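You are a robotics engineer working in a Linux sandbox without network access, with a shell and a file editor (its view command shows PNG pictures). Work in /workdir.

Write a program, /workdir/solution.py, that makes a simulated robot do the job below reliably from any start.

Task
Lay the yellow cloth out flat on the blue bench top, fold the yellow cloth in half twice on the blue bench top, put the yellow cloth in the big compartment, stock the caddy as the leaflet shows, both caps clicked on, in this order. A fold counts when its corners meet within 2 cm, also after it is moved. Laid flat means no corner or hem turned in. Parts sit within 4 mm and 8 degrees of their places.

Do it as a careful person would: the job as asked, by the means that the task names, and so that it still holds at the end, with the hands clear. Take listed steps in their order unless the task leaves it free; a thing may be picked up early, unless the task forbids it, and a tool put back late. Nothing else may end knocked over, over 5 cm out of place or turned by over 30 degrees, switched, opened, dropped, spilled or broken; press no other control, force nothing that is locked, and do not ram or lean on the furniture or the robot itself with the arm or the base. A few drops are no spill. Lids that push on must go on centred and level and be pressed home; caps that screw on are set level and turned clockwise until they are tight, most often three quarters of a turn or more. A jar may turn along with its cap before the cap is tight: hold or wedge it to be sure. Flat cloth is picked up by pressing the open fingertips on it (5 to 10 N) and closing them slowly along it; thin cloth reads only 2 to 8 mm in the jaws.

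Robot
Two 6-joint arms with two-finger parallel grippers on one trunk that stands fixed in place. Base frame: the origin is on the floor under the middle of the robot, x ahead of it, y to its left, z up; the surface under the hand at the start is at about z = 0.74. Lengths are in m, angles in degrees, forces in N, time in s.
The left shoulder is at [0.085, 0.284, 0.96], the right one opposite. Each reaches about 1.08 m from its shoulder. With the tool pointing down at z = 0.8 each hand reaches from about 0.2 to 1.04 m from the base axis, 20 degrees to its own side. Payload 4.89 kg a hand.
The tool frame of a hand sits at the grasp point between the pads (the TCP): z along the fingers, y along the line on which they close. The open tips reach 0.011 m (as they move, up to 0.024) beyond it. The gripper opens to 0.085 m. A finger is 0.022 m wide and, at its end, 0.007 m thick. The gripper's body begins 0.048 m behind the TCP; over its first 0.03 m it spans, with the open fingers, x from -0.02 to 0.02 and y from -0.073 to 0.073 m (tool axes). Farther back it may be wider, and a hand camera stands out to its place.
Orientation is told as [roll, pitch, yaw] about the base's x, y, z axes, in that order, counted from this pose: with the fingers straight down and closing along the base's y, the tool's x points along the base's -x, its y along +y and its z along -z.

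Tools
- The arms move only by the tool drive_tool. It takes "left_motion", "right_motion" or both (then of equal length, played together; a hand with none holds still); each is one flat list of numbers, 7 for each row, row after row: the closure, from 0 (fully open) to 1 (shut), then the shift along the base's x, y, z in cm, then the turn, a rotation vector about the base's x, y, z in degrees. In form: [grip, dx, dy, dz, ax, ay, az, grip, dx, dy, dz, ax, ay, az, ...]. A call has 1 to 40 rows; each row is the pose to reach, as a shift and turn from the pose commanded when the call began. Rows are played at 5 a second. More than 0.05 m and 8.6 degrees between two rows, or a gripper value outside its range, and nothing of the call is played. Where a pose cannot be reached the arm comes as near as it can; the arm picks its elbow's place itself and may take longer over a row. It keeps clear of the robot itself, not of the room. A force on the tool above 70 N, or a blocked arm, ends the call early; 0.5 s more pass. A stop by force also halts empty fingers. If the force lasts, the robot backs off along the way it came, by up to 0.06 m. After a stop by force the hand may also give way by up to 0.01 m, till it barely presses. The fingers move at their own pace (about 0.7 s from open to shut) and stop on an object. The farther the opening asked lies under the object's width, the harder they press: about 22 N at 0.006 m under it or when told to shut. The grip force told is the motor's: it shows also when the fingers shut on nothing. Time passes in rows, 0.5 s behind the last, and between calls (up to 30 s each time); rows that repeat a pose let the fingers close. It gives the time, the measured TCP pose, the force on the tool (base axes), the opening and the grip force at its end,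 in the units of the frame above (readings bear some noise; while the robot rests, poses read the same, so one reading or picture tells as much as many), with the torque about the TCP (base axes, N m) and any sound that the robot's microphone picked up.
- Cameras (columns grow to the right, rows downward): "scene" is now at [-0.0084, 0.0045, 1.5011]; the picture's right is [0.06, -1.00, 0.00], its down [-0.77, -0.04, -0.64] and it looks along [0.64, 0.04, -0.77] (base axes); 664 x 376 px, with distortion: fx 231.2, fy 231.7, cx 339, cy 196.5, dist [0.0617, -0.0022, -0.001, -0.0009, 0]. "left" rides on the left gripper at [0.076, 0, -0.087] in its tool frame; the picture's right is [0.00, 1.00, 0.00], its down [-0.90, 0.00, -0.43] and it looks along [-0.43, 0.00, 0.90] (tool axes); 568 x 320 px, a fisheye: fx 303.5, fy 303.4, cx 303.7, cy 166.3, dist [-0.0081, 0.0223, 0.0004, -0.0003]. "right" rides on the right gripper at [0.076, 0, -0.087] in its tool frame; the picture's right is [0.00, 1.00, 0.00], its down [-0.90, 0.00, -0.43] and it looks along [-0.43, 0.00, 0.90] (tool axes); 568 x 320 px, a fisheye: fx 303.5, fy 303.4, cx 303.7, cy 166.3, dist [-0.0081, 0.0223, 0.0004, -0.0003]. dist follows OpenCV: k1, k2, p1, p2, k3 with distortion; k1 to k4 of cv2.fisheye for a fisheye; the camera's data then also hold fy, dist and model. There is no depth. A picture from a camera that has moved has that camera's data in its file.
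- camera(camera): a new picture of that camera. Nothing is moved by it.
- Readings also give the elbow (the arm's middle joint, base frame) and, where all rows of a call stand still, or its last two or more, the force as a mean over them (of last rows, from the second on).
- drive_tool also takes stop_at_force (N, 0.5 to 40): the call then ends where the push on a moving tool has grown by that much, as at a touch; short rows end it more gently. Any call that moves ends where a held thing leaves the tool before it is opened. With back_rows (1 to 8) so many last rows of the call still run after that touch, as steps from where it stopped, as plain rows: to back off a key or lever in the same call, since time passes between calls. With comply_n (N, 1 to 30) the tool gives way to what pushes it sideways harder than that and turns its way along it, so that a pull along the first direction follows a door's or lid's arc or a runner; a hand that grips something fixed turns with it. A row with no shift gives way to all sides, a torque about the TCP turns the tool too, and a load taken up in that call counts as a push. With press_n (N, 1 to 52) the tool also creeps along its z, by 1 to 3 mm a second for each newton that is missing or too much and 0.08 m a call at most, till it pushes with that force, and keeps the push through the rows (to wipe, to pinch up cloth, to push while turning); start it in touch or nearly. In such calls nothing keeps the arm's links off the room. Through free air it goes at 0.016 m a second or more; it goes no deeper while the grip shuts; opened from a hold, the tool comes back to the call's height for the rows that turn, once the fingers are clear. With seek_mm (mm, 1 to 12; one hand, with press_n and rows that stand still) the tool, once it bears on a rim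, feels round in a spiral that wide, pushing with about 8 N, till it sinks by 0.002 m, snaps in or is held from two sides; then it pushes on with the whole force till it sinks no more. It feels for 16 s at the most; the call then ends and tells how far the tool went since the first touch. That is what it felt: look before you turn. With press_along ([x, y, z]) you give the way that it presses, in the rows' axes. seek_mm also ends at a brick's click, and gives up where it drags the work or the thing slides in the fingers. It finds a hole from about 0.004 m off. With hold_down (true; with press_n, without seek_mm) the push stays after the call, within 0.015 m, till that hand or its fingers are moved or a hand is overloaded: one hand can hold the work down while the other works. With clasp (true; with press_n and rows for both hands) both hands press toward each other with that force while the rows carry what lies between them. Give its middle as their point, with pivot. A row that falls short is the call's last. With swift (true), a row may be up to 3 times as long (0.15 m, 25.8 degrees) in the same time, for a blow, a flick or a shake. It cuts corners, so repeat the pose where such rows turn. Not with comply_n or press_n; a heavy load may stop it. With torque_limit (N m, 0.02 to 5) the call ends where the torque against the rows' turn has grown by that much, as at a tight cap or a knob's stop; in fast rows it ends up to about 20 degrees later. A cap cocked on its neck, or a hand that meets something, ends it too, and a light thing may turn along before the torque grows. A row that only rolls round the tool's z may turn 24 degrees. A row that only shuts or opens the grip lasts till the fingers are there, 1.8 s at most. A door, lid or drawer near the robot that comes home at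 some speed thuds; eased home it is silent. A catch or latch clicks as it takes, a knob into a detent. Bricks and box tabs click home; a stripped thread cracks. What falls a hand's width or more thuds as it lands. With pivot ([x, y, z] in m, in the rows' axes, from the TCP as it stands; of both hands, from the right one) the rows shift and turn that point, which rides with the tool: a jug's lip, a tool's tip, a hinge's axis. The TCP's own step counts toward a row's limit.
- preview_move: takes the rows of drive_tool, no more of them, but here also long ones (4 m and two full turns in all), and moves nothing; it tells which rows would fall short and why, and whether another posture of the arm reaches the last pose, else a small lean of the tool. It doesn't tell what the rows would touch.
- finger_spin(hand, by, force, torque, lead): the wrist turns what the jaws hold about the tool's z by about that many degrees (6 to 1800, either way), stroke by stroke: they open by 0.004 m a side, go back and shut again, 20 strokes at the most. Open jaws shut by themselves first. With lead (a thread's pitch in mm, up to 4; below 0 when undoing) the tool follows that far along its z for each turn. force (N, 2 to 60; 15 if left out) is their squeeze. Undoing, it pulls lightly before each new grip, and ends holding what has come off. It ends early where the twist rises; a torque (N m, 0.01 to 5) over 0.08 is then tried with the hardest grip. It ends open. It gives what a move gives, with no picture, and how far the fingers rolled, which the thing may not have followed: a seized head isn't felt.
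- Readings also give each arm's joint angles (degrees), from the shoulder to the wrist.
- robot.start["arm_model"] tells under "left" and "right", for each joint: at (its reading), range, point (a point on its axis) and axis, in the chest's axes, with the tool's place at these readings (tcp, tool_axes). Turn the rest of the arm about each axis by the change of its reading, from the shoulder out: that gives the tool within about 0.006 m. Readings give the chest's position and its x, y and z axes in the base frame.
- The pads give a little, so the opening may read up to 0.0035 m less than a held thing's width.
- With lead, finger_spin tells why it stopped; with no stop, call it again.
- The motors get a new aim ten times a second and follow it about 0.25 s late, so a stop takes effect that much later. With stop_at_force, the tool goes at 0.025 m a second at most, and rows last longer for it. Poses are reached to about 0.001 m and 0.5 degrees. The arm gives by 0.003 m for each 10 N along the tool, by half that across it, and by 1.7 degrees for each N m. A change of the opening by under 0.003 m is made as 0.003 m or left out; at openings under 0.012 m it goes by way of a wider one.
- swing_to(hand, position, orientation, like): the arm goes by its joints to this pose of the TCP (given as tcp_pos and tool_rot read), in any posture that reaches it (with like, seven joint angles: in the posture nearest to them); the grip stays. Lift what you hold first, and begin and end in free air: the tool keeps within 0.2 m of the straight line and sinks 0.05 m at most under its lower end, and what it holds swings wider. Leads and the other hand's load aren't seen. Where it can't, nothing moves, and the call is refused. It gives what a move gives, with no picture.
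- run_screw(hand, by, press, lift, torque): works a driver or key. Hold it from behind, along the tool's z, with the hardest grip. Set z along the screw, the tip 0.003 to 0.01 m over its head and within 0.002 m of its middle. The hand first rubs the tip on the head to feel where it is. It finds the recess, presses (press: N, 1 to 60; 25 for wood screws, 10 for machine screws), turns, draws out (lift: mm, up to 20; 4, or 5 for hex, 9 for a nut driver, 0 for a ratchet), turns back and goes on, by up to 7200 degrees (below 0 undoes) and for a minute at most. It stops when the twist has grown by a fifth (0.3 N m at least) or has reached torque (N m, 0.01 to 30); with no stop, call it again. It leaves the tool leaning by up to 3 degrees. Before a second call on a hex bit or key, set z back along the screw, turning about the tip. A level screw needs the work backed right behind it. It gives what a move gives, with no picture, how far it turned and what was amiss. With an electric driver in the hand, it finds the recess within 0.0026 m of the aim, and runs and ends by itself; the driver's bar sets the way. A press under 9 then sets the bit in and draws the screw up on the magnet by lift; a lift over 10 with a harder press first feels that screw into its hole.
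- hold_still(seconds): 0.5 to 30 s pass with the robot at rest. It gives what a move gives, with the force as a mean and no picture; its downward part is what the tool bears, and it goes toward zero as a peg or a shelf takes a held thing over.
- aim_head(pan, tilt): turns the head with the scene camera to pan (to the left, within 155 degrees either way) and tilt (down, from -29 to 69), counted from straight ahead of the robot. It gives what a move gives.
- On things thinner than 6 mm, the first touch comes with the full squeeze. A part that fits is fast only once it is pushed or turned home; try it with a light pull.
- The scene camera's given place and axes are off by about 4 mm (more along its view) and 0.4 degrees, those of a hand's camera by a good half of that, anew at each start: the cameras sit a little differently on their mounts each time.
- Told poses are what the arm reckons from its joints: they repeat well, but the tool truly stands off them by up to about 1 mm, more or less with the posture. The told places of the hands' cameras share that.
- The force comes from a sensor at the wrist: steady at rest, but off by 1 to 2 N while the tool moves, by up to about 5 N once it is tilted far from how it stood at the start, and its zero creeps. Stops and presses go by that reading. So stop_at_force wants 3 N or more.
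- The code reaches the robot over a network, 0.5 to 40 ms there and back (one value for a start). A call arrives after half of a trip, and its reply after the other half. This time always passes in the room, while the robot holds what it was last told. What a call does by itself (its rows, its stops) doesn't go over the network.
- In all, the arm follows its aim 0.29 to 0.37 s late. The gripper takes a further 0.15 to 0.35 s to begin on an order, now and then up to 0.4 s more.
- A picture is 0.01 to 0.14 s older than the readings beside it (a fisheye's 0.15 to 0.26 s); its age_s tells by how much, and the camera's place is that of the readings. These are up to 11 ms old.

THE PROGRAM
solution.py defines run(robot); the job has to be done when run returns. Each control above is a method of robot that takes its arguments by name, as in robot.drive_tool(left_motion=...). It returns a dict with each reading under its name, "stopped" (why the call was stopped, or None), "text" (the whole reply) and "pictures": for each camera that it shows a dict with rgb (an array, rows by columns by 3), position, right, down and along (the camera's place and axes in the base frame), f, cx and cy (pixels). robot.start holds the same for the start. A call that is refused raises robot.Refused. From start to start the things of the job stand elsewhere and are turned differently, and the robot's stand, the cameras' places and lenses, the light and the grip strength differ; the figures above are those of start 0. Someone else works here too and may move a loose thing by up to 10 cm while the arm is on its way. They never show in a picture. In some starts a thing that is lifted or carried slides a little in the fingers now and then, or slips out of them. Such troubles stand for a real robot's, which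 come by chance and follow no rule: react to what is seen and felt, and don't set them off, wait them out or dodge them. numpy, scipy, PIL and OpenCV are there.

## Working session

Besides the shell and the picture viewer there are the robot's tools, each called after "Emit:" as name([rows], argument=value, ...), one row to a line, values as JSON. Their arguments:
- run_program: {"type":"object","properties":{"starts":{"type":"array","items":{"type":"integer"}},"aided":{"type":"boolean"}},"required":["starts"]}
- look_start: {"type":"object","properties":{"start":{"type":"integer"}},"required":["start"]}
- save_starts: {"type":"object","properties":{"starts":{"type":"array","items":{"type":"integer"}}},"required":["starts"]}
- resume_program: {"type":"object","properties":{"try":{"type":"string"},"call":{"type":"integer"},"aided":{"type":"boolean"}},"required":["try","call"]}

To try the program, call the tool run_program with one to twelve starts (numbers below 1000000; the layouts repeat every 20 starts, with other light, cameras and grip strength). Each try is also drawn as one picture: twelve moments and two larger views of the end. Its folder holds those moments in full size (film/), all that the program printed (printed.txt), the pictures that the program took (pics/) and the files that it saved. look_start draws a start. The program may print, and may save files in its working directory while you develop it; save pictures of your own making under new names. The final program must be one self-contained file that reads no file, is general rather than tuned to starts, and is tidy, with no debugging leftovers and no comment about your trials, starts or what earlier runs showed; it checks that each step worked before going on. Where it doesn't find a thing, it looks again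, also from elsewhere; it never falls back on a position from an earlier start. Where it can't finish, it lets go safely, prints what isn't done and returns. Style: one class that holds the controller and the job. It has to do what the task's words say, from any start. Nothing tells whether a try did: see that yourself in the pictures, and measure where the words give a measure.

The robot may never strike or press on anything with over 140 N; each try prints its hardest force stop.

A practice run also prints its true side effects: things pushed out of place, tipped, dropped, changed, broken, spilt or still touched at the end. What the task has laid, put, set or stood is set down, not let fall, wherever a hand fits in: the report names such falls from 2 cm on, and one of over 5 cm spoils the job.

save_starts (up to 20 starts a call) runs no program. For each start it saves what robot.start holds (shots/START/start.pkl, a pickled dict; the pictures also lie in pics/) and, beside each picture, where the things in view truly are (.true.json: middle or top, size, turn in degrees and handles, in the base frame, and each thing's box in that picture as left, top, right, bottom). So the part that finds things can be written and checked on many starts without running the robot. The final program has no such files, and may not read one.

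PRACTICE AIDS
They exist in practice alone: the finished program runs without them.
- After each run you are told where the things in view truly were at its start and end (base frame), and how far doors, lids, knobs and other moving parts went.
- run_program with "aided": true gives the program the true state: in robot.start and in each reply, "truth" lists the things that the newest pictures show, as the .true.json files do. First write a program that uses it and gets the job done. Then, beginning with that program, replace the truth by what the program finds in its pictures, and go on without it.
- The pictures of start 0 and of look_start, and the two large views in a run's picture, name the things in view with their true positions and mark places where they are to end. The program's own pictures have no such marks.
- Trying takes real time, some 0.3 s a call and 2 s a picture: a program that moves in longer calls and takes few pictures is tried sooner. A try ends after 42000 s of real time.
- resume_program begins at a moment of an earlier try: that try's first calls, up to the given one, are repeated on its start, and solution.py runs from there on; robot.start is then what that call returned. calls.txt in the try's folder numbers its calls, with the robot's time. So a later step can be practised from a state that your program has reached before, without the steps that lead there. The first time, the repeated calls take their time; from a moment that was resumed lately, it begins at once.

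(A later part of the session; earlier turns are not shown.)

View /workdir/tmp/sc0.png

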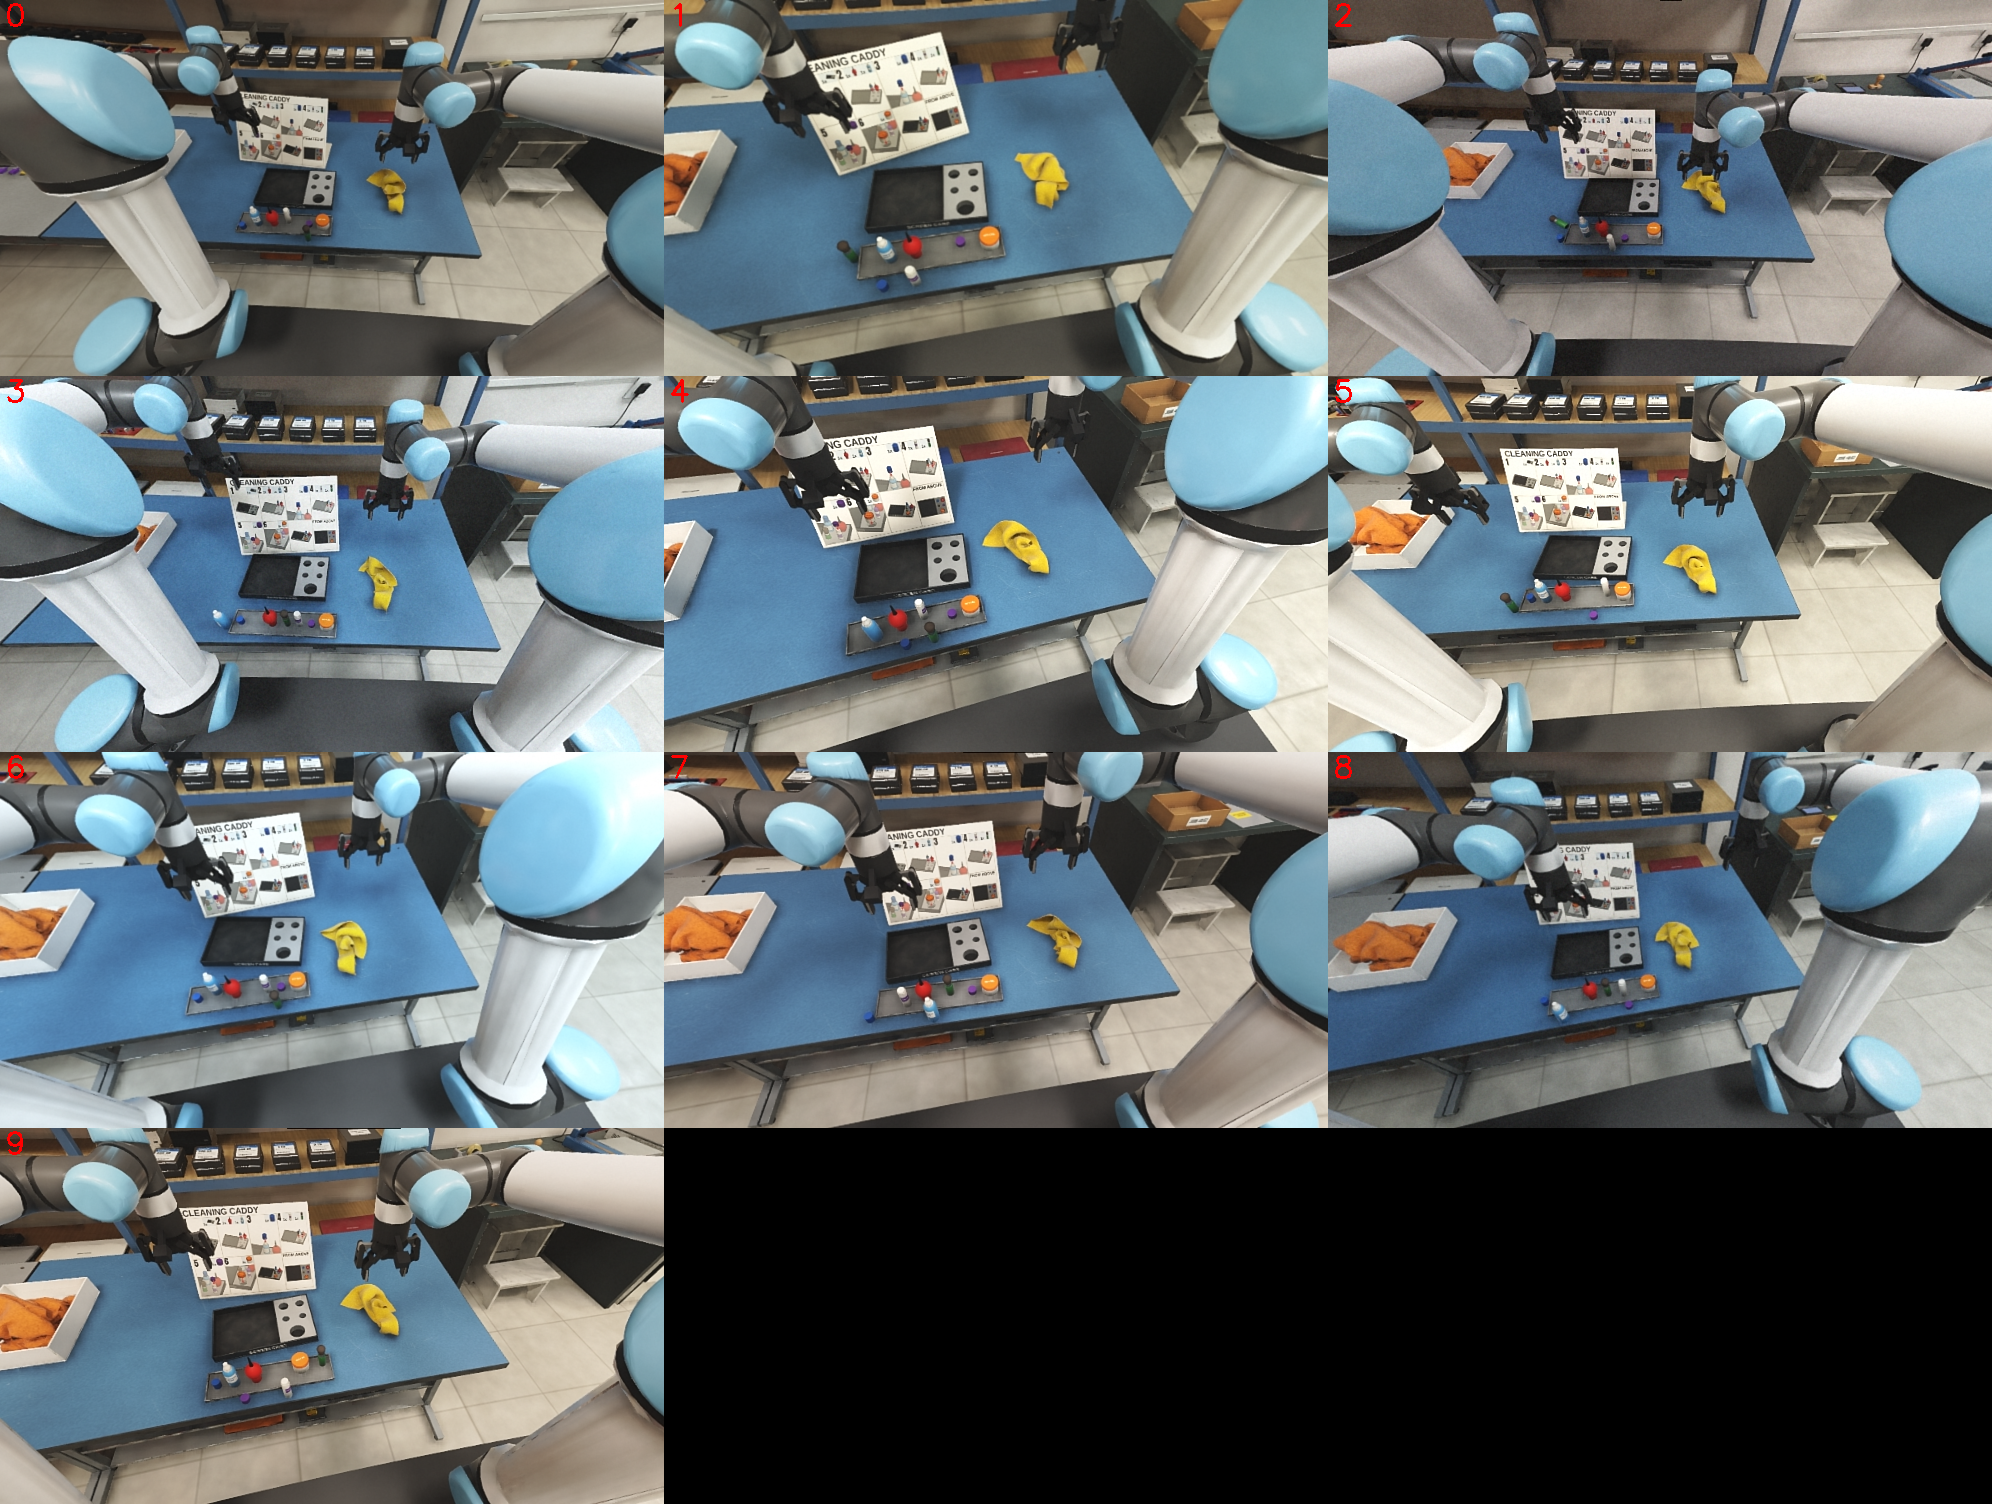

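View /workdir/tmp/sc1.png

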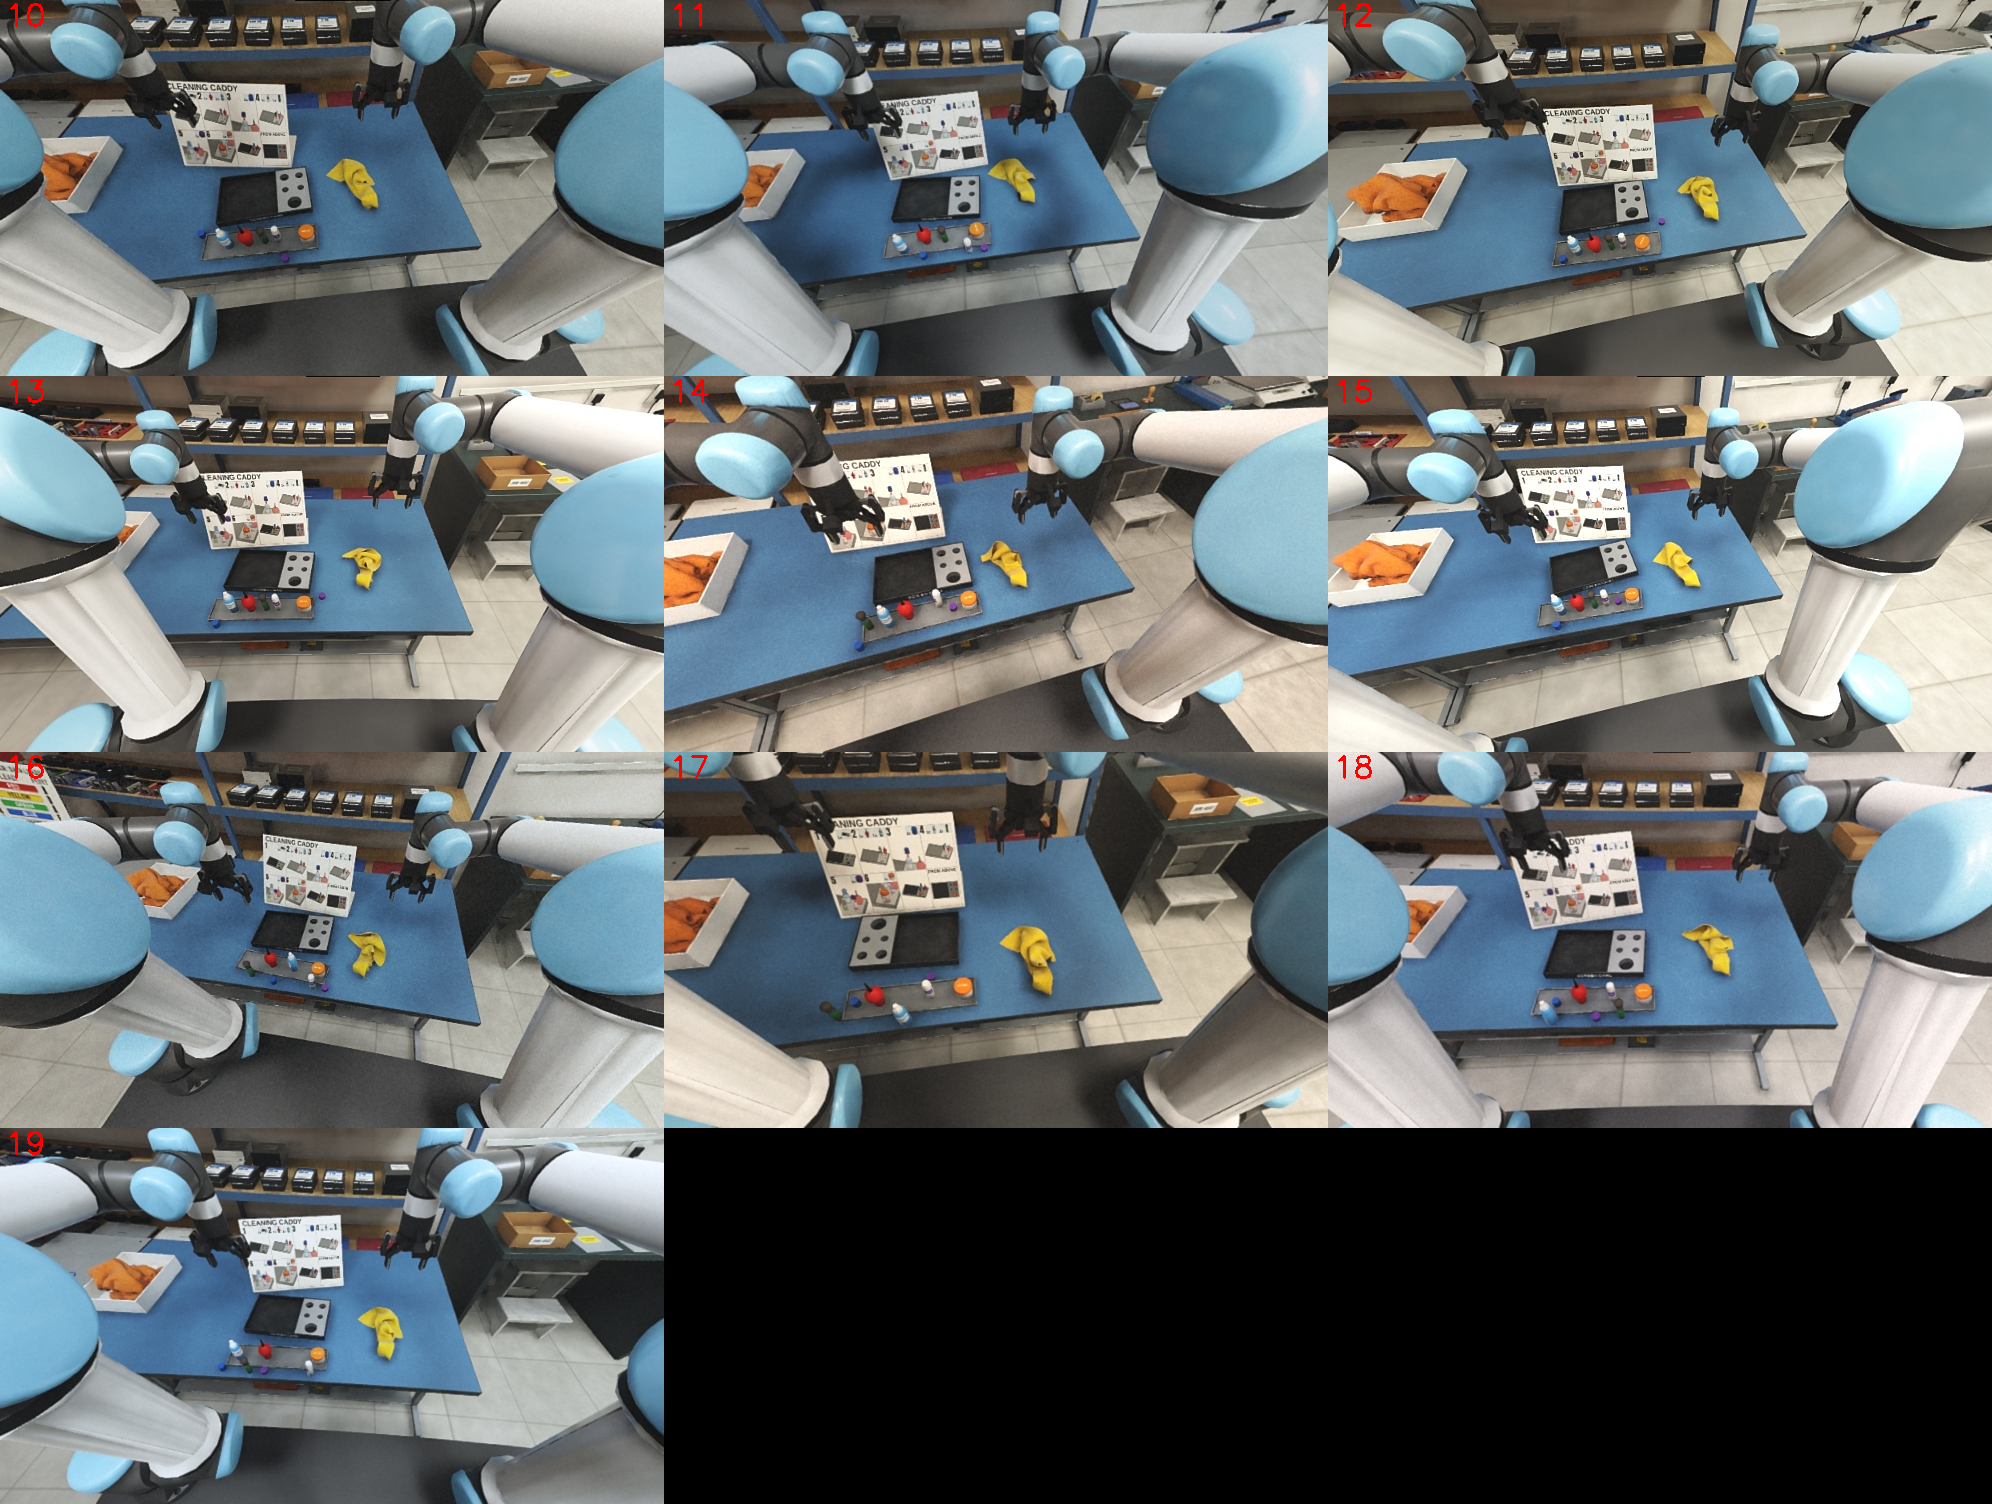

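```bash
cd /workdir; python3 -c "
import json,pickle
for i in range(20):
    T={}
    for c in ['scene','left','right']:
        for t in json.load(open(f'shots/{i}/pics/000_{c}.true.json'))['things']: T[t['name']]=t
    d=pickle.load(open(f'shots/{i}/start.pkl','rb'))
    print('==',i,d['left_tcp_pos'],d['right_tcp_pos'],d['head pan, tilt'])
    for n,t in T.items():
        print('  ',n,t.get('centre',t.get('top')),t.get('size',''),t.get('yaw',''),t.get('tilt','') or '',t.get('lies_open',''))
"
```

```text
== 0 [0.682, 0.398, 1.0076] [0.543, -0.1379, 1.0251] [3.4, 50.0]
   yellow cloth [0.639, -0.17, 0.762]    0.19
   blue bench top [0.78, 0.32, 0.74] [1.54, 0.78] -90.0  
   big compartment [0.646, 0.291, 0.748] [0.19, 0.188] -91.0  
   cleaning caddy [0.645, 0.232, 0.756] [0.32, 0.2, 0.033] -91.0  
   spray bottle [0.468, 0.353, 0.794] [0.032, 0.032, 0.1] -90.0  
   dust puffer [0.468, 0.292, 0.8] [0.045, 0.045, 0.112] -90.0  
   gel pot [0.468, 0.104, 0.766] [0.05, 0.05, 0.044] -90.0  
   key brush [0.41, 0.153, 0.781] [0.026, 0.026, 0.083] -115.0  
   swab tube [0.481, 0.238, 0.783] [0.022, 0.022, 0.079] 47.0  
   spray cap [0.447, 0.406, 0.756] [0.022, 0.022, 0.024] -69.0  
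   swab tube cap [0.468, 0.157, 0.752] [0.024, 0.024, 0.016] -90.0  
   caddy leaflet [0.9, 0.328, 0.873] [0.42, 0.193, 0.265] -95.0  
   stock tray [0.468, 0.25, 0.746] [0.36, 0.09, 0.012] -90.0  
== 1 [0.59, 0.2894, 0.9953] [0.6508, -0.31, 1.0579] [-9.3, 53.9]
   yellow cloth [0.573, -0.243, 0.757]    0.21
   blue bench top [0.68, 0.17, 0.74] [1.54, 0.78] -90.0  
   big compartment [0.558, 0.165, 0.748] [0.19, 0.188] -93.0  
   cleaning caddy [0.555, 0.106, 0.756] [0.32, 0.2, 0.033] -93.0  
   spray bottle [0.383, 0.207, 0.794] [0.032, 0.032, 0.1] -90.0  
   dust puffer [0.383, 0.146, 0.8] [0.045, 0.045, 0.112] -90.0  
   gel pot [0.384, -0.042, 0.766] [0.05, 0.05, 0.044] -90.0  
   key brush [0.397, 0.297, 0.781] [0.026, 0.026, 0.083] -106.0  
   swab tube [0.31, 0.146, 0.779] [0.022, 0.022, 0.079] -87.0  
   spray cap [0.31, 0.221, 0.752] [0.022, 0.022, 0.024] -40.0  
   swab tube cap [0.396, 0.033, 0.752] [0.024, 0.024, 0.016] 115.0  
   caddy leaflet [0.837, 0.198, 0.873] [0.42, 0.193, 0.265] -73.0  
   stock tray [0.384, 0.103, 0.746] [0.36, 0.09, 0.012] -90.0  
== 2 [0.6354, 0.3344, 1.0804] [0.5522, -0.098, 1.0057] [0.6, 46.5]
   yellow cloth [0.731, -0.175, 0.762]    0.2
   blue bench top [0.83, 0.27, 0.74] [1.54, 0.78] -90.0  
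   big compartment [0.703, 0.259, 0.748] [0.19, 0.188] -90.0  
   cleaning caddy [0.703, 0.2, 0.756] [0.32, 0.2, 0.033] -90.0  
   spray bottle [0.518, 0.303, 0.794] [0.032, 0.032, 0.1] -90.0  
   dust puffer [0.518, 0.242, 0.8] [0.045, 0.045, 0.112] -90.0  
   gel pot [0.518, 0.054, 0.766] [0.05, 0.05, 0.044] -90.0  
   key brush [0.569, 0.424, 0.752] [0.026, 0.026, 0.083] 151.0 89 
   swab tube [0.459, 0.2, 0.779] [0.022, 0.022, 0.079] -178.0  
   spray cap [0.494, 0.394, 0.752] [0.022, 0.022, 0.024] -82.0  
   swab tube cap [0.496, 0.16, 0.752] [0.024, 0.024, 0.016] -179.0  
   stock tray [0.518, 0.2, 0.746] [0.36, 0.09, 0.012] -90.0  
   caddy leaflet [0.926, 0.273, 0.873] [0.42, 0.193, 0.265] -90.0  
== 3 [0.6769, 0.3928, 1.0625] [0.6037, -0.1333, 1.0095] [1.5, 52.6]
   yellow cloth [0.514, -0.145, 0.759]    0.2
   blue bench top [0.68, 0.27, 0.74] [1.54, 0.78] -90.0  
   big compartment [0.546, 0.278, 0.748] [0.19, 0.188] -92.0  
   cleaning caddy [0.544, 0.219, 0.756] [0.32, 0.2, 0.033] -92.0  
   spray bottle [0.341, 0.397, 0.79] [0.032, 0.032, 0.1] -166.0  
   dust puffer [0.35, 0.241, 0.8] [0.045, 0.045, 0.112] -92.0  
   gel pot [0.344, 0.053, 0.766] [0.05, 0.05, 0.044] -92.0  
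   key brush [0.348, 0.189, 0.785] [0.026, 0.026, 0.083] -92.0  
   swab tube [0.347, 0.147, 0.783] [0.022, 0.022, 0.079] -92.0  
   spray cap [0.354, 0.349, 0.756] [0.022, 0.022, 0.024] -92.0  
   swab tube cap [0.346, 0.106, 0.752] [0.024, 0.024, 0.016] -92.0  
   caddy leaflet [0.777, 0.234, 0.873] [0.42, 0.193, 0.265] -86.0  
== 4 [0.5676, 0.1906, 1.0313] [0.6305, -0.3324, 1.0509] [-14.9, 53.1]
   yellow cloth [0.591, -0.251, 0.76]    0.21
   blue bench top [0.73, 0.17, 0.74] [1.54, 0.78] -90.0  
   big compartment [0.615, 0.149, 0.748] [0.19, 0.188] -95.0  
   cleaning caddy [0.609, 0.09, 0.756] [0.32, 0.2, 0.033] -95.0  
   spray bottle [0.406, 0.206, 0.794] [0.032, 0.032, 0.1] 85.0  
   dust puffer [0.418, 0.142, 0.8] [0.045, 0.045, 0.112] -90.0  
   gel pot [0.418, -0.046, 0.766] [0.05, 0.05, 0.044] -90.0  
   key brush [0.361, 0.064, 0.781] [0.026, 0.026, 0.083] -87.0  
   swab tube [0.434, 0.082, 0.783] [0.022, 0.022, 0.079] -13.0  
   spray cap [0.361, 0.135, 0.752] [0.022, 0.022, 0.024] -90.0  
   swab tube cap [0.418, 0.007, 0.752] [0.024, 0.024, 0.016] -90.0  
   stock tray [0.418, 0.1, 0.746] [0.36, 0.09, 0.012] -90.0  
   caddy leaflet [0.869, 0.153, 0.873] [0.42, 0.193, 0.265] -88.0  
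== 5 [0.6116, 0.4956, 1.0119] [0.5471, -0.1209, 1.0669] [-3.5, 49.8]
   yellow cloth [0.621, -0.146, 0.76]    0.24
   blue bench top [0.83, 0.32, 0.74] [1.54, 0.78] -90.0  
   big compartment [0.712, 0.312, 0.748] [0.19, 0.188] -94.0  
   cleaning caddy [0.708, 0.254, 0.756] [0.32, 0.2, 0.033] -94.0  
   spray bottle [0.532, 0.358, 0.794] [0.032, 0.032, 0.1] -90.0  
   dust puffer [0.532, 0.297, 0.8] [0.045, 0.045, 0.112] -90.0  
   gel pot [0.534, 0.109, 0.766] [0.05, 0.05, 0.044] -90.0  
   key brush [0.498, 0.45, 0.781] [0.026, 0.026, 0.083] -171.0  
   swab tube [0.541, 0.164, 0.783] [0.022, 0.022, 0.079] 41.0  
   spray cap [0.531, 0.405, 0.756] [0.022, 0.022, 0.024] -90.0  
   swab tube cap [0.458, 0.2, 0.748] [0.024, 0.024, 0.016] 14.0  
   stock tray [0.533, 0.255, 0.746] [0.36, 0.09, 0.012] -90.0  
   caddy leaflet [0.969, 0.332, 0.873] [0.42, 0.193, 0.265] -90.0  
== 6 [0.551, 0.2351, 1.0305] [0.6495, -0.183, 1.0063] [-8.8, 53.4]
   yellow cloth [0.535, -0.118, 0.761]    0.21
   blue bench top [0.73, 0.27, 0.74] [1.54, 0.78] -90.0  
   big compartment [0.622, 0.241, 0.748] [0.19, 0.188] -99.0  
   cleaning caddy [0.613, 0.183, 0.756] [0.32, 0.2, 0.033] -99.0  
   spray bottle [0.439, 0.3, 0.794] [0.032, 0.032, 0.1] -107.0  
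   dust puffer [0.418, 0.242, 0.8] [0.045, 0.045, 0.112] -90.0  
   gel pot [0.418, 0.054, 0.766] [0.05, 0.05, 0.044] -90.0  
   key brush [0.36, 0.118, 0.781] [0.026, 0.026, 0.083] 38.0  
   swab tube [0.418, 0.148, 0.783] [0.022, 0.022, 0.079] -90.0  
   spray cap [0.418, 0.35, 0.756] [0.022, 0.022, 0.024] -90.0  
   swab tube cap [0.418, 0.107, 0.752] [0.024, 0.024, 0.016] -90.0  
   stock tray [0.418, 0.2, 0.746] [0.36, 0.09, 0.012] -90.0  
   caddy leaflet [0.886, 0.183, 0.873] [0.42, 0.193, 0.265] -82.0  
== 7 [0.5375, 0.1613, 1.0413] [0.569, -0.2191, 1.0909] [-9.1, 49.9]
   yellow cloth [0.619, -0.31, 0.76]    0.19
   blue bench top [0.78, 0.17, 0.74] [1.54, 0.78] -90.0  
   big compartment [0.639, 0.164, 0.748] [0.19, 0.188] -86.0  
   cleaning caddy [0.644, 0.105, 0.756] [0.32, 0.2, 0.033] -86.0  
   spray bottle [0.404, 0.121, 0.79] [0.032, 0.032, 0.1] -128.0  
   dust puffer [0.468, 0.142, 0.8] [0.045, 0.045, 0.112] -90.0  
   gel pot [0.468, -0.046, 0.766] [0.05, 0.05, 0.044] -90.0  
   key brush [0.474, 0.072, 0.785] [0.026, 0.026, 0.083] 29.0  
   swab tube [0.455, 0.195, 0.783] [0.022, 0.022, 0.079] -55.0  
   spray cap [0.425, 0.293, 0.752] [0.022, 0.022, 0.024] 72.0  
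   swab tube cap [0.468, 0.007, 0.752] [0.024, 0.024, 0.016] -90.0  
   stock tray [0.468, 0.1, 0.746] [0.36, 0.09, 0.012] -90.0  
   caddy leaflet [0.906, 0.078, 0.873] [0.42, 0.193, 0.265] -85.0  
== 8 [0.5414, 0.1468, 1.0457] [0.6622, -0.3848, 1.0654] [-11.0, 49.6]
   yellow cloth [0.631, -0.196, 0.758]    0.25
   blue bench top [0.78, 0.17, 0.74] [1.54, 0.78] -90.0  
   big compartment [0.658, 0.175, 0.748] [0.19, 0.188] -92.0  
   cleaning caddy [0.656, 0.116, 0.756] [0.32, 0.2, 0.033] -92.0  
   spray bottle [0.406, 0.23, 0.79] [0.032, 0.032, 0.1] -16.0  
   dust puffer [0.468, 0.142, 0.8] [0.045, 0.045, 0.112] -90.0  
   gel pot [0.468, -0.046, 0.766] [0.05, 0.05, 0.044] -90.0  
   key brush [0.468, 0.09, 0.785] [0.026, 0.026, 0.083] -90.0  
   swab tube [0.457, 0.038, 0.783] [0.022, 0.022, 0.079] 77.0  
   spray cap [0.474, 0.292, 0.752] [0.022, 0.022, 0.024] 72.0  
   swab tube cap [0.41, 0.026, 0.748] [0.024, 0.024, 0.016] -4.0  
   stock tray [0.468, 0.1, 0.746] [0.36, 0.09, 0.012] -90.0  
== 9 [0.6292, 0.2412, 1.0388] [0.514, -0.2229, 1.0424] [-11.0, 49.9]
   yellow cloth [0.649, -0.271, 0.76]    0.26
   blue bench top [0.78, 0.17, 0.74] [1.54, 0.78] -90.0  
   big compartment [0.657, 0.171, 0.748] [0.19, 0.188] -86.0  
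   cleaning caddy [0.661, 0.112, 0.756] [0.32, 0.2, 0.033] -86.0  
   spray bottle [0.468, 0.203, 0.794] [0.032, 0.032, 0.1] -90.0  
   dust puffer [0.468, 0.142, 0.8] [0.045, 0.045, 0.112] -90.0  
   gel pot [0.484, 0.011, 0.766] [0.05, 0.05, 0.044] 110.0  
   key brush [0.484, -0.053, 0.785] [0.026, 0.026, 0.083] -100.0  
   swab tube [0.402, 0.056, 0.779] [0.022, 0.022, 0.079] -36.0  
   spray cap [0.468, 0.25, 0.756] [0.022, 0.022, 0.024] -90.0  
   swab tube cap [0.41, 0.173, 0.748] [0.024, 0.024, 0.016] 110.0  
   stock tray [0.468, 0.1, 0.746] [0.36, 0.09, 0.012] -90.0  
   caddy leaflet [0.928, 0.123, 0.873] [0.42, 0.193, 0.265] -93.0  
== 10 [0.6226, 0.3885, 1.0252] [0.5656, -0.1809, 1.0595] [-6.4, 54.2]
   yellow cloth [0.558, -0.147, 0.759]    0.26
   blue bench top [0.68, 0.27, 0.74] [1.54, 0.78] -90.0  
   big compartment [0.545, 0.257, 0.748] [0.19, 0.188] -85.0  
   cleaning caddy [0.55, 0.198, 0.756] [0.32, 0.2, 0.033] -85.0  
   spray bottle [0.368, 0.303, 0.794] [0.032, 0.032, 0.1] -90.0  
   dust puffer [0.368, 0.242, 0.8] [0.045, 0.045, 0.112] -90.0  
   gel pot [0.368, 0.054, 0.766] [0.05, 0.05, 0.044] -90.0  
   key brush [0.368, 0.19, 0.785] [0.026, 0.026, 0.083] -90.0  
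   swab tube [0.368, 0.148, 0.783] [0.022, 0.022, 0.079] -90.0  
   spray cap [0.412, 0.392, 0.752] [0.022, 0.022, 0.024] 89.0  
   swab tube cap [0.301, 0.124, 0.748] [0.024, 0.024, 0.016] -27.0  
   caddy leaflet [0.807, 0.306, 0.873] [0.42, 0.193, 0.265] -97.0  
   stock tray [0.368, 0.2, 0.746] [0.36, 0.09, 0.012] -90.0  
== 11 [0.6578, 0.2754, 1.0211] [0.6211, -0.1948, 1.0221] [-8.1, 52.1]
   yellow cloth [0.639, -0.174, 0.759]    0.28
   blue bench top [0.73, 0.22, 0.74] [1.54, 0.78] -90.0  
   big compartment [0.604, 0.211, 0.748] [0.19, 0.188] -94.0  
   cleaning caddy [0.599, 0.152, 0.756] [0.32, 0.2, 0.033] -94.0  
   spray bottle [0.395, 0.265, 0.794] [0.032, 0.032, 0.1] -80.0  
   dust puffer [0.418, 0.192, 0.8] [0.045, 0.045, 0.112] -90.0  
   gel pot [0.419, 0.017, 0.766] [0.05, 0.05, 0.044] -169.0  
   key brush [0.413, 0.13, 0.785] [0.026, 0.026, 0.083] -49.0  
   swab tube [0.361, 0.049, 0.779] [0.022, 0.022, 0.079] -46.0  
   spray cap [0.361, 0.199, 0.752] [0.022, 0.022, 0.024] 162.0  
   swab tube cap [0.361, -0.003, 0.748] [0.024, 0.024, 0.016] -14.0  
   caddy leaflet [0.85, 0.16, 0.873] [0.42, 0.193, 0.265] -84.0  
   stock tray [0.418, 0.15, 0.746] [0.36, 0.09, 0.012] -90.0  
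== 12 [0.6088, 0.2656, 1.0916] [0.5615, -0.341, 1.0239] [-10.7, 50.8]
   yellow cloth [0.554, -0.278, 0.761]    0.23
   blue bench top [0.73, 0.17, 0.74] [1.54, 0.78] -90.0  
   big compartment [0.585, 0.171, 0.748] [0.19, 0.188] -90.0  
   cleaning caddy [0.585, 0.112, 0.756] [0.32, 0.2, 0.033] -90.0  
   spray bottle [0.411, 0.208, 0.794] [0.032, 0.032, 0.1] -94.0  
   dust puffer [0.407, 0.147, 0.8] [0.045, 0.045, 0.112] -94.0  
   gel pot [0.386, -0.011, 0.766] [0.05, 0.05, 0.044] 150.0  
   key brush [0.404, 0.095, 0.785] [0.026, 0.026, 0.083] -94.0  
   swab tube [0.401, 0.053, 0.783] [0.022, 0.022, 0.079] -94.0  
   spray cap [0.385, 0.252, 0.756] [0.022, 0.022, 0.024] -105.0  
   swab tube cap [0.476, -0.094, 0.748] [0.024, 0.024, 0.016] 76.0  
   caddy leaflet [0.816, 0.087, 0.873] [0.42, 0.193, 0.265] -94.0  
   stock tray [0.404, 0.105, 0.746] [0.36, 0.09, 0.012] -94.0  
== 13 [0.6656, 0.4267, 0.9871] [0.6242, -0.1627, 1.0782] [-0.7, 48.9]
   yellow cloth [0.664, -0.112, 0.761]    0.21
   blue bench top [0.78, 0.32, 0.74] [1.54, 0.78] -90.0  
   big compartment [0.649, 0.317, 0.748] [0.19, 0.188] -93.0  
   cleaning caddy [0.646, 0.258, 0.756] [0.32, 0.2, 0.033] -93.0  
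   spray bottle [0.471, 0.367, 0.794] [0.032, 0.032, 0.1] -89.0  
   dust puffer [0.472, 0.306, 0.8] [0.045, 0.045, 0.112] -89.0  
   gel pot [0.474, 0.118, 0.766] [0.05, 0.05, 0.044] -89.0  
   key brush [0.472, 0.254, 0.785] [0.026, 0.026, 0.083] -89.0  
   swab tube [0.473, 0.212, 0.783] [0.022, 0.022, 0.079] -89.0  
   spray cap [0.41, 0.409, 0.752] [0.022, 0.022, 0.024] -27.0  
   swab tube cap [0.524, 0.057, 0.748] [0.024, 0.024, 0.016] -37.0  
   caddy leaflet [0.895, 0.347, 0.873] [0.42, 0.193, 0.265] -85.0  
   stock tray [0.472, 0.264, 0.746] [0.36, 0.09, 0.012] -89.0  
== 14 [0.5317, 0.1767, 1.0553] [0.5301, -0.2793, 1.0101] [-16.1, 51.4]
   yellow cloth [0.586, -0.215, 0.761]    0.18
   blue bench top [0.78, 0.17, 0.74] [1.54, 0.78] -90.0  
   big compartment [0.641, 0.144, 0.748] [0.19, 0.188] -91.0  
   cleaning caddy [0.64, 0.085, 0.756] [0.32, 0.2, 0.033] -91.0  
   spray bottle [0.468, 0.203, 0.794] [0.032, 0.032, 0.1] -90.0  
   dust puffer [0.478, 0.145, 0.8] [0.045, 0.045, 0.112] 6.0  
   gel pot [0.468, -0.046, 0.766] [0.05, 0.05, 0.044] -90.0  
   key brush [0.472, 0.26, 0.785] [0.026, 0.026, 0.083] 0.0  
   swab tube [0.492, 0.048, 0.783] [0.022, 0.022, 0.079] 176.0  
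   spray cap [0.413, 0.286, 0.752] [0.022, 0.022, 0.024] 180.0  
   swab tube cap [0.468, 0.007, 0.752] [0.024, 0.024, 0.016] -90.0  
   stock tray [0.468, 0.1, 0.746] [0.36, 0.09, 0.012] -90.0  
   caddy leaflet [0.92, 0.187, 0.873] [0.42, 0.193, 0.265] -93.0  
== 15 [0.5961, 0.2693, 1.0282] [0.641, -0.2945, 0.9949] [-11.5, 49.3]
   yellow cloth [0.636, -0.206, 0.761]    0.25
   blue bench top [0.83, 0.22, 0.74] [1.54, 0.78] -90.0  
   big compartment [0.698, 0.199, 0.748] [0.19, 0.188] -81.0  
   cleaning caddy [0.707, 0.141, 0.756] [0.32, 0.2, 0.033] -81.0  
   spray bottle [0.518, 0.253, 0.794] [0.032, 0.032, 0.1] -90.0  
   dust puffer [0.518, 0.192, 0.8] [0.045, 0.045, 0.112] -90.0  
   gel pot [0.518, 0.004, 0.766] [0.05, 0.05, 0.044] -90.0  
   key brush [0.518, 0.14, 0.785] [0.026, 0.026, 0.083] -90.0  
   swab tube [0.518, 0.098, 0.783] [0.022, 0.022, 0.079] -90.0  
   spray cap [0.46, 0.263, 0.752] [0.022, 0.022, 0.024] 27.0  
   swab tube cap [0.518, 0.057, 0.752] [0.024, 0.024, 0.016] -90.0  
   stock tray [0.518, 0.15, 0.746] [0.36, 0.09, 0.012] -90.0  
   caddy leaflet [0.988, 0.175, 0.873] [0.42, 0.193, 0.265] -96.0  
== 16 [0.4969, 0.4417, 1.0124] [0.6294, -0.1136, 0.9867] [9.9, 52.5]
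   yellow cloth [0.542, -0.01, 0.76]    0.21
   blue bench top [0.73, 0.37, 0.74] [1.54, 0.78] -90.0  
   big compartment [0.609, 0.372, 0.748] [0.19, 0.188] -88.0  
   cleaning caddy [0.611, 0.313, 0.756] [0.32, 0.2, 0.033] -88.0  
   spray bottle [0.431, 0.265, 0.794] [0.032, 0.032, 0.1] -169.0  
   dust puffer [0.434, 0.352, 0.8] [0.045, 0.045, 0.112] -93.0  
   gel pot [0.424, 0.164, 0.766] [0.05, 0.05, 0.044] -93.0  
   key brush [0.379, 0.416, 0.781] [0.026, 0.026, 0.083] 23.0  
   swab tube [0.366, 0.174, 0.779] [0.022, 0.022, 0.079] -64.0  
   spray cap [0.361, 0.324, 0.752] [0.022, 0.022, 0.024] -53.0  
   swab tube cap [0.365, 0.127, 0.748] [0.024, 0.024, 0.016] 73.0  
   stock tray [0.432, 0.31, 0.746] [0.36, 0.09, 0.012] -93.0  
   caddy leaflet [0.86, 0.305, 0.873] [0.42, 0.193, 0.265] -94.0  
== 17 [0.6182, 0.3625, 1.0759] [0.5465, -0.1228, 1.0892] [-6.9, 55.2]
   yellow cloth [0.445, -0.169, 0.76]    0.24
   blue bench top [0.68, 0.27, 0.74] [1.54, 0.78] -90.0  
   big compartment [0.568, 0.163, 0.748] [0.19, 0.188] 88.0  
   cleaning caddy [0.57, 0.222, 0.756] [0.32, 0.2, 0.033] 88.0  
   spray bottle [0.304, 0.215, 0.79] [0.032, 0.032, 0.1] -81.0  
   dust puffer [0.366, 0.289, 0.8] [0.045, 0.045, 0.112] -107.0  
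   gel pot [0.368, 0.054, 0.766] [0.05, 0.05, 0.044] -90.0  
   key brush [0.336, 0.392, 0.781] [0.026, 0.026, 0.083] -57.0  
   swab tube [0.368, 0.148, 0.783] [0.022, 0.022, 0.079] -90.0  
   spray cap [0.368, 0.35, 0.756] [0.022, 0.022, 0.024] -90.0  
   swab tube cap [0.427, 0.15, 0.748] [0.024, 0.024, 0.016] 130.0  
   caddy leaflet [0.8, 0.25, 0.873] [0.42, 0.193, 0.265] -89.0  
   stock tray [0.368, 0.2, 0.746] [0.36, 0.09, 0.012] -90.0  
== 18 [0.6505, 0.2975, 1.0902] [0.7007, -0.2763, 1.022] [-1.2, 48.2]
   yellow cloth [0.663, -0.188, 0.762]    0.2
   blue bench top [0.78, 0.27, 0.74] [1.54, 0.78] -90.0  
   big compartment [0.651, 0.275, 0.748] [0.19, 0.188] -90.0  
   cleaning caddy [0.65, 0.216, 0.756] [0.32, 0.2, 0.033] -90.0  
   spray bottle [0.404, 0.316, 0.79] [0.032, 0.032, 0.1] 135.0  
   dust puffer [0.467, 0.243, 0.8] [0.045, 0.045, 0.112] -89.0  
   gel pot [0.471, 0.055, 0.766] [0.05, 0.05, 0.044] -89.0  
   key brush [0.414, 0.119, 0.781] [0.026, 0.026, 0.083] 113.0  
   swab tube [0.469, 0.149, 0.783] [0.022, 0.022, 0.079] -89.0  
   spray cap [0.455, 0.313, 0.756] [0.022, 0.022, 0.024] -72.0  
   swab tube cap [0.408, 0.191, 0.748] [0.024, 0.024, 0.016] -141.0  
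   caddy leaflet [0.922, 0.301, 0.873] [0.42, 0.193, 0.265] -77.0  
   stock tray [0.468, 0.201, 0.746] [0.36, 0.09, 0.012] -89.0  
== 19 [0.5419, 0.3618, 1.0623] [0.54, -0.1479, 1.0906] [3.6, 51.3]
   yellow cloth [0.546, -0.144, 0.758]    0.26
   blue bench top [0.73, 0.32, 0.74] [1.54, 0.78] -90.0  
   big compartment [0.613, 0.303, 0.748] [0.19, 0.188] -93.0  
   cleaning caddy [0.61, 0.244, 0.756] [0.32, 0.2, 0.033] -93.0  
   spray bottle [0.412, 0.392, 0.794] [0.032, 0.032, 0.1] -44.0  
   dust puffer [0.418, 0.292, 0.8] [0.045, 0.045, 0.112] -90.0  
   gel pot [0.418, 0.104, 0.766] [0.05, 0.05, 0.044] -90.0  
   key brush [0.358, 0.341, 0.781] [0.026, 0.026, 0.083] 54.0  
   swab tube [0.36, 0.126, 0.779] [0.022, 0.022, 0.079] -172.0  
   spray cap [0.362, 0.437, 0.752] [0.022, 0.022, 0.024] 104.0  
   swab tube cap [0.358, 0.289, 0.748] [0.024, 0.024, 0.016] 99.0  
   stock tray [0.418, 0.25, 0.746] [0.36, 0.09, 0.012] -90.0  
   caddy leaflet [0.885, 0.255, 0.873] [0.42, 0.193, 0.265] -80.0  
```

```bash
cd /workdir; mkdir -p dev; cat > dev/base.py <<'EOF'
import math, time
import numpy as np, cv2
from scipy.spatial.transform import Rotation as Rot

R0 = np.diag([-1.0, 1.0, -1.0])

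def rpy(r=0, p=0, y=0):
    return Rot.from_euler('xyz', [r, p, y], degrees=True)

class Base:
    def __init__(s, robot):
        s.r = robot
        s.last = robot.start
        s.pos = {h: np.array(robot.start[h + '_tcp_pos'], float) for h in ('left', 'right')}
        s.rot = {h: rpy(*robot.start[h + '_tool_rot']) for h in ('left', 'right')}
        s.grip = {h: 0.0 if robot.start[h + '_finger_gap'] > 0.08 else (1.0 if robot.start[h + '_finger_gap'] < 0.012 else 1-robot.start[h + '_finger_gap']/0.085) for h in ('left', 'right')}

    def sync(s, h):
        s.pos[h] = np.array(s.last[h + '_tcp_pos'], float)
        s.rot[h] = rpy(*s.last[h + '_tool_rot'])

    def play(s, rows, **kw):
        """rows: {hand: [(grip,pos,rot),...]}"""
        n = max(len(v) for v in rows.values())
        for k in range(0, n, 40):
            args = {}
            for h, v in rows.items():
                v = (v + [v[-1]] * (n - len(v)))[k:k + 40]
                flat = []
                for g, p, q in v:
                    flat += [float(g), *map(float, (np.array(p) - s.pos[h]) * 100), *map(float, (q * s.rot[h].inv()).as_rotvec(degrees=True))]
                args[h + '_motion'] = flat
                s.grip[h], s.pos[h], s.rot[h] = v[-1][0], np.array(v[-1][1], float), v[-1][2]
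            s.last = s.r.drive_tool(**args, **kw)
            if s.last['stopped'] or 'press_n' in kw:
                for h in rows: s.sync(h)
                if s.last['stopped']:
                    print('STOP', s.last['stopped'])
                    break
        return s.last

    def line(s, h, p=None, q=None, g=None, step=0.04, n=None, frm=None):
        g0, p0, q0 = frm if frm else (s.grip[h], s.pos[h], s.rot[h])
        p = p0 if p is None else np.array(p, float)
        q = q0 if q is None else q
        g = g0 if g is None else g
        rv = (q * q0.inv()).as_rotvec()
        m = max(1, math.ceil(np.linalg.norm(p - p0) / step), math.ceil(np.degrees(np.linalg.norm(rv)) / 8), n or 1)
        return [(g, p0 + (p - p0) * i / m, Rot.from_rotvec(rv * i / m) * q0) for i in range(1, m + 1)]

    def move(s, h, p=None, q=None, g=None, step=0.04, n=None, **kw):
        return s.play({h: s.line(h, p, q, g, step, n)}, **kw)

    def shot(s, c):
        s.last = s.r.camera(camera=c)
        return s.last['pictures'][c]

    def truth(s, name):
        for t in s.last.get('truth', []):
            if t['name'] == name: return t
EOF
cat > dev/e1.py <<'EOF'
def run(robot):
    b = Base(robot)
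    print(robot.start.keys())
    print(robot.start.get('truth'))
    print([m for m in dir(robot) if not m.startswith('_')])
    t=time.time()
    r = b.move('left', [0.68, 0.33, 1.05], rpy(0,0,180)*rpy(0,0,-180))
    print(r.keys(), r['text'], time.time()-t)
    # leaflet: camera looks toward +x when yaw 0 and pitched
    for y in (0.33,0.43,0.23):
        r = b.move('left', [0.72, y, 0.93], rpy(0,-30,0))
        print(r['text'])
        t=time.time()
        b.shot('left'); print('shot', time.time()-t, b.last['text'], b.last.keys())
    for y in (0.19,0.28,0.37,0.46):
        r = b.move('left', [0.76, y, 0.865], rpy(0,-30,0))
        b.shot('left')
    for y in (0.46,0.37,0.28,0.19):
        r = b.move('left', [0.81, y, 0.975], rpy(0,-30,0))
        b.shot('left')
    b.move('left', [0.62, 0.17, 0.95], rpy(0,0,0))
    b.move('left', [0.62, 0.17, 0.86], rpy(0,0,0)); b.shot('left')
    b.move('left', [0.62, 0.25, 0.95], rpy(0,20,0)); b.shot('left')
    b.move('left', [0.45, 0.25, 0.95], rpy(0,0,0)); b.shot('left')
    for y in (0.13,0.25,0.37):
        b.move('left', [0.45, y, 0.90], rpy(0,0,0)); b.shot('left')
    for y in (0.37,0.25,0.13):
        b.move('left', [0.36, y, 0.89], rpy(0,-20,0)); b.shot('left')
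    print(b.last['truth'])
EOF
cat dev/base.py dev/e1.py > solution.py
```

```text
(no output)
```

Emit:
run_program(starts=[0], aided=true)

```text
start 0: the program ran to its end; ended at 29 s after 42 calls; force stops 0; side effects: none; picture: runs/002_start0/film.png
truly, at the start (base frame, m): yellow cloth middle [0.639, -0.17, 0.762], its own corners [[0.54, -0.207, 0.741], [0.647, -0.199, 0.741], [0.723, -0.066, 0.741], [0.604, -0.197, 0.79]], 19% lying open; blue bench top top [0.78, 0.32, 0.74], turned -90.0 degrees; big compartment top [0.646, 0.291, 0.748], turned -91.0 degrees; cleaning caddy middle [0.645, 0.232, 0.756], turned -91.0 degrees; spray bottle middle [0.468, 0.353, 0.794], turned -90.0 degrees; dust puffer middle [0.468, 0.292, 0.8], turned -90.0 degrees; gel pot middle [0.468, 0.104, 0.766], turned -90.0 degrees; key brush middle [0.41, 0.153, 0.781], turned -115.0 degrees; swab tube middle [0.481, 0.238, 0.783], turned 47.0 degrees; spray cap middle [0.447, 0.406, 0.756], turned -69.0 degrees; swab tube cap middle [0.468, 0.157, 0.752], turned -90.0 degrees; caddy leaflet middle [0.9, 0.328, 0.873], turned -95.0 degrees; stock tray middle [0.468, 0.25, 0.746], turned -90.0 degrees
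truly, at the end (base frame, m): yellow cloth middle [0.639, -0.17, 0.762], its own corners [[0.54, -0.207, 0.741], [0.647, -0.199, 0.741], [0.723, -0.066, 0.741], [0.604, -0.197, 0.79]], 19% lying open; blue bench top top [0.78, 0.32, 0.74], turned -90.0 degrees; big compartment top [0.646, 0.291, 0.748], turned -91.0 degrees; cleaning caddy middle [0.645, 0.232, 0.756], turned -91.0 degrees; spray bottle middle [0.468, 0.353, 0.794], turned -90.0 degrees; dust puffer middle [0.468, 0.292, 0.8], turned -90.0 degrees; gel pot middle [0.468, 0.104, 0.766], turned -90.0 degrees; key brush middle [0.41, 0.153, 0.781], turned -115.0 degrees; swab tube middle [0.481, 0.238, 0.783], turned 47.0 degrees; spray cap middle [0.447, 0.406, 0.756], turned -69.0 degrees; swab tube cap middle [0.468, 0.157, 0.752], turned -90.0 degrees; stock tray middle [0.468, 0.25, 0.746], turned -90.0 degrees
r_gap: 0.0853
left_grasp_force: 0.0
left_joint angles: [6.0, 24.2, 0.0, 107.1, 161.2, 93.3, 5.2]
left_elbow: [0.2331, 0.395, 1.3481]
right_tcp_pos: [0.543, -0.1378, 1.025]
right_tool_rot: [0.0, 0.0, 0.0]
right_wrist_force: [0.4, -0.1, -0.4]
right_ft_torque: [0.0, 0.05, 0.01]
right_finger_gap: 0.0853
right_grasp_force: 0.0
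right_joint angles: [16.4, 9.2, 0.0, 97.5, 106.7, 90.0, 16.4]
right_elbow: [0.1228, -0.3938, 1.3799]
left joints allow a turn about the tool's z of: [180.0, -170.0]
chest position: [-0.0001, -0.0, 0.9599]
chest axes: [[1.0, -0.0001, 0.0], [0.0001, 1.0, -0.0001], [0.0, 0.0001, 1.0]]
head pan, tilt: [3.4, 50.0]
shot 1.711045265197754 taken dict_keys(['stopped', 'text', 'taken', 'truth', 'pictures'])
[{'name': 'yellow cloth', 'centre': [0.639, -0.17, 0.762], 'corners': [[0.723, -0.066, 0.741], [0.531, -0.199, 0.766], [0.54, -0.207, 0.741], [0.746, -0.149, 0.751]], 'top_z': 0.813, 'own_corners': [[0.54, -0.207, 0.741], [0.647, -0.199, 0.741], [0.723, -0.066, 0.741], [0.604, -0.197, 0.79]], 'lies_open': 0.19}, {'name': 'blue bench top', 'top': [0.78, 0.32, 0.74], 'size': [1.54, 0.78], 'yaw': -90.0}, {'name': 'big compartment', 'top': [0.646, 0.291, 0.748], 'size': [0.19, 0.188], 'yaw': -91.0}, {'name': 'cleaning caddy', 'centre': [0.645, 0.232, 0.756], 'size': [0.32, 0.2, 0.033], 'yaw': -91.0, 'tilt': 0, 'foot_top_z': [0.74, 0.773]}, {'name': 'spray bottle', 'centre': [0.468, 0.353, 0.794], 'size': [0.032, 0.032, 0.1], 'yaw': -90.0, 'tilt': 0, 'foot_top_z': [0.744, 0.844]}, {'name': 'dust puffer', 'centre': [0.468, 0.292, 0.8], 'size': [0.045, 0.045, 0.112], 'yaw': -90.0, 'tilt': 0, 'foot_top_z': [0.744, 0.856]}, {'name': 'gel pot', 'centre': [0.468, 0.104, 0.766], 'size': [0.05, 0.05, 0.044], 'yaw': -90.0, 'tilt': 0, 'foot_top_z': [0.744, 0.788]}, {'name': 'key brush', 'centre': [0.41, 0.153, 0.781], 'size': [0.026, 0.026, 0.083], 'yaw': -115.0, 'tilt': 0, 'foot_top_z': [0.74, 0.823]}, {'name': 'swab tube', 'centre': [0.481, 0.238, 0.783], 'size': [0.022, 0.022, 0.079], 'yaw': 47.0, 'tilt': 0, 'foot_top_z': [0.744, 0.823]}, {'name': 'spray cap', 'centre': [0.447, 0.406, 0.756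], 'size': [0.022, 0.022, 0.024], 'yaw': -69.0, 'tilt': 0, 'foot_top_z': [0.744, 0.768]}, {'name': 'swab tube cap', 'centre': [0.468, 0.157, 0.752], 'size': [0.024, 0.024, 0.016], 'yaw': -90.0, 'tilt': 0, 'foot_top_z': [0.744, 0.76]}, {'name': 'stock tray', 'centre': [0.468, 0.25, 0.746], 'size': [0.36, 0.09, 0.012], 'yaw': -90.0, 'tilt': 0, 'foot_top_z': [0.74, 0.752]}]
```

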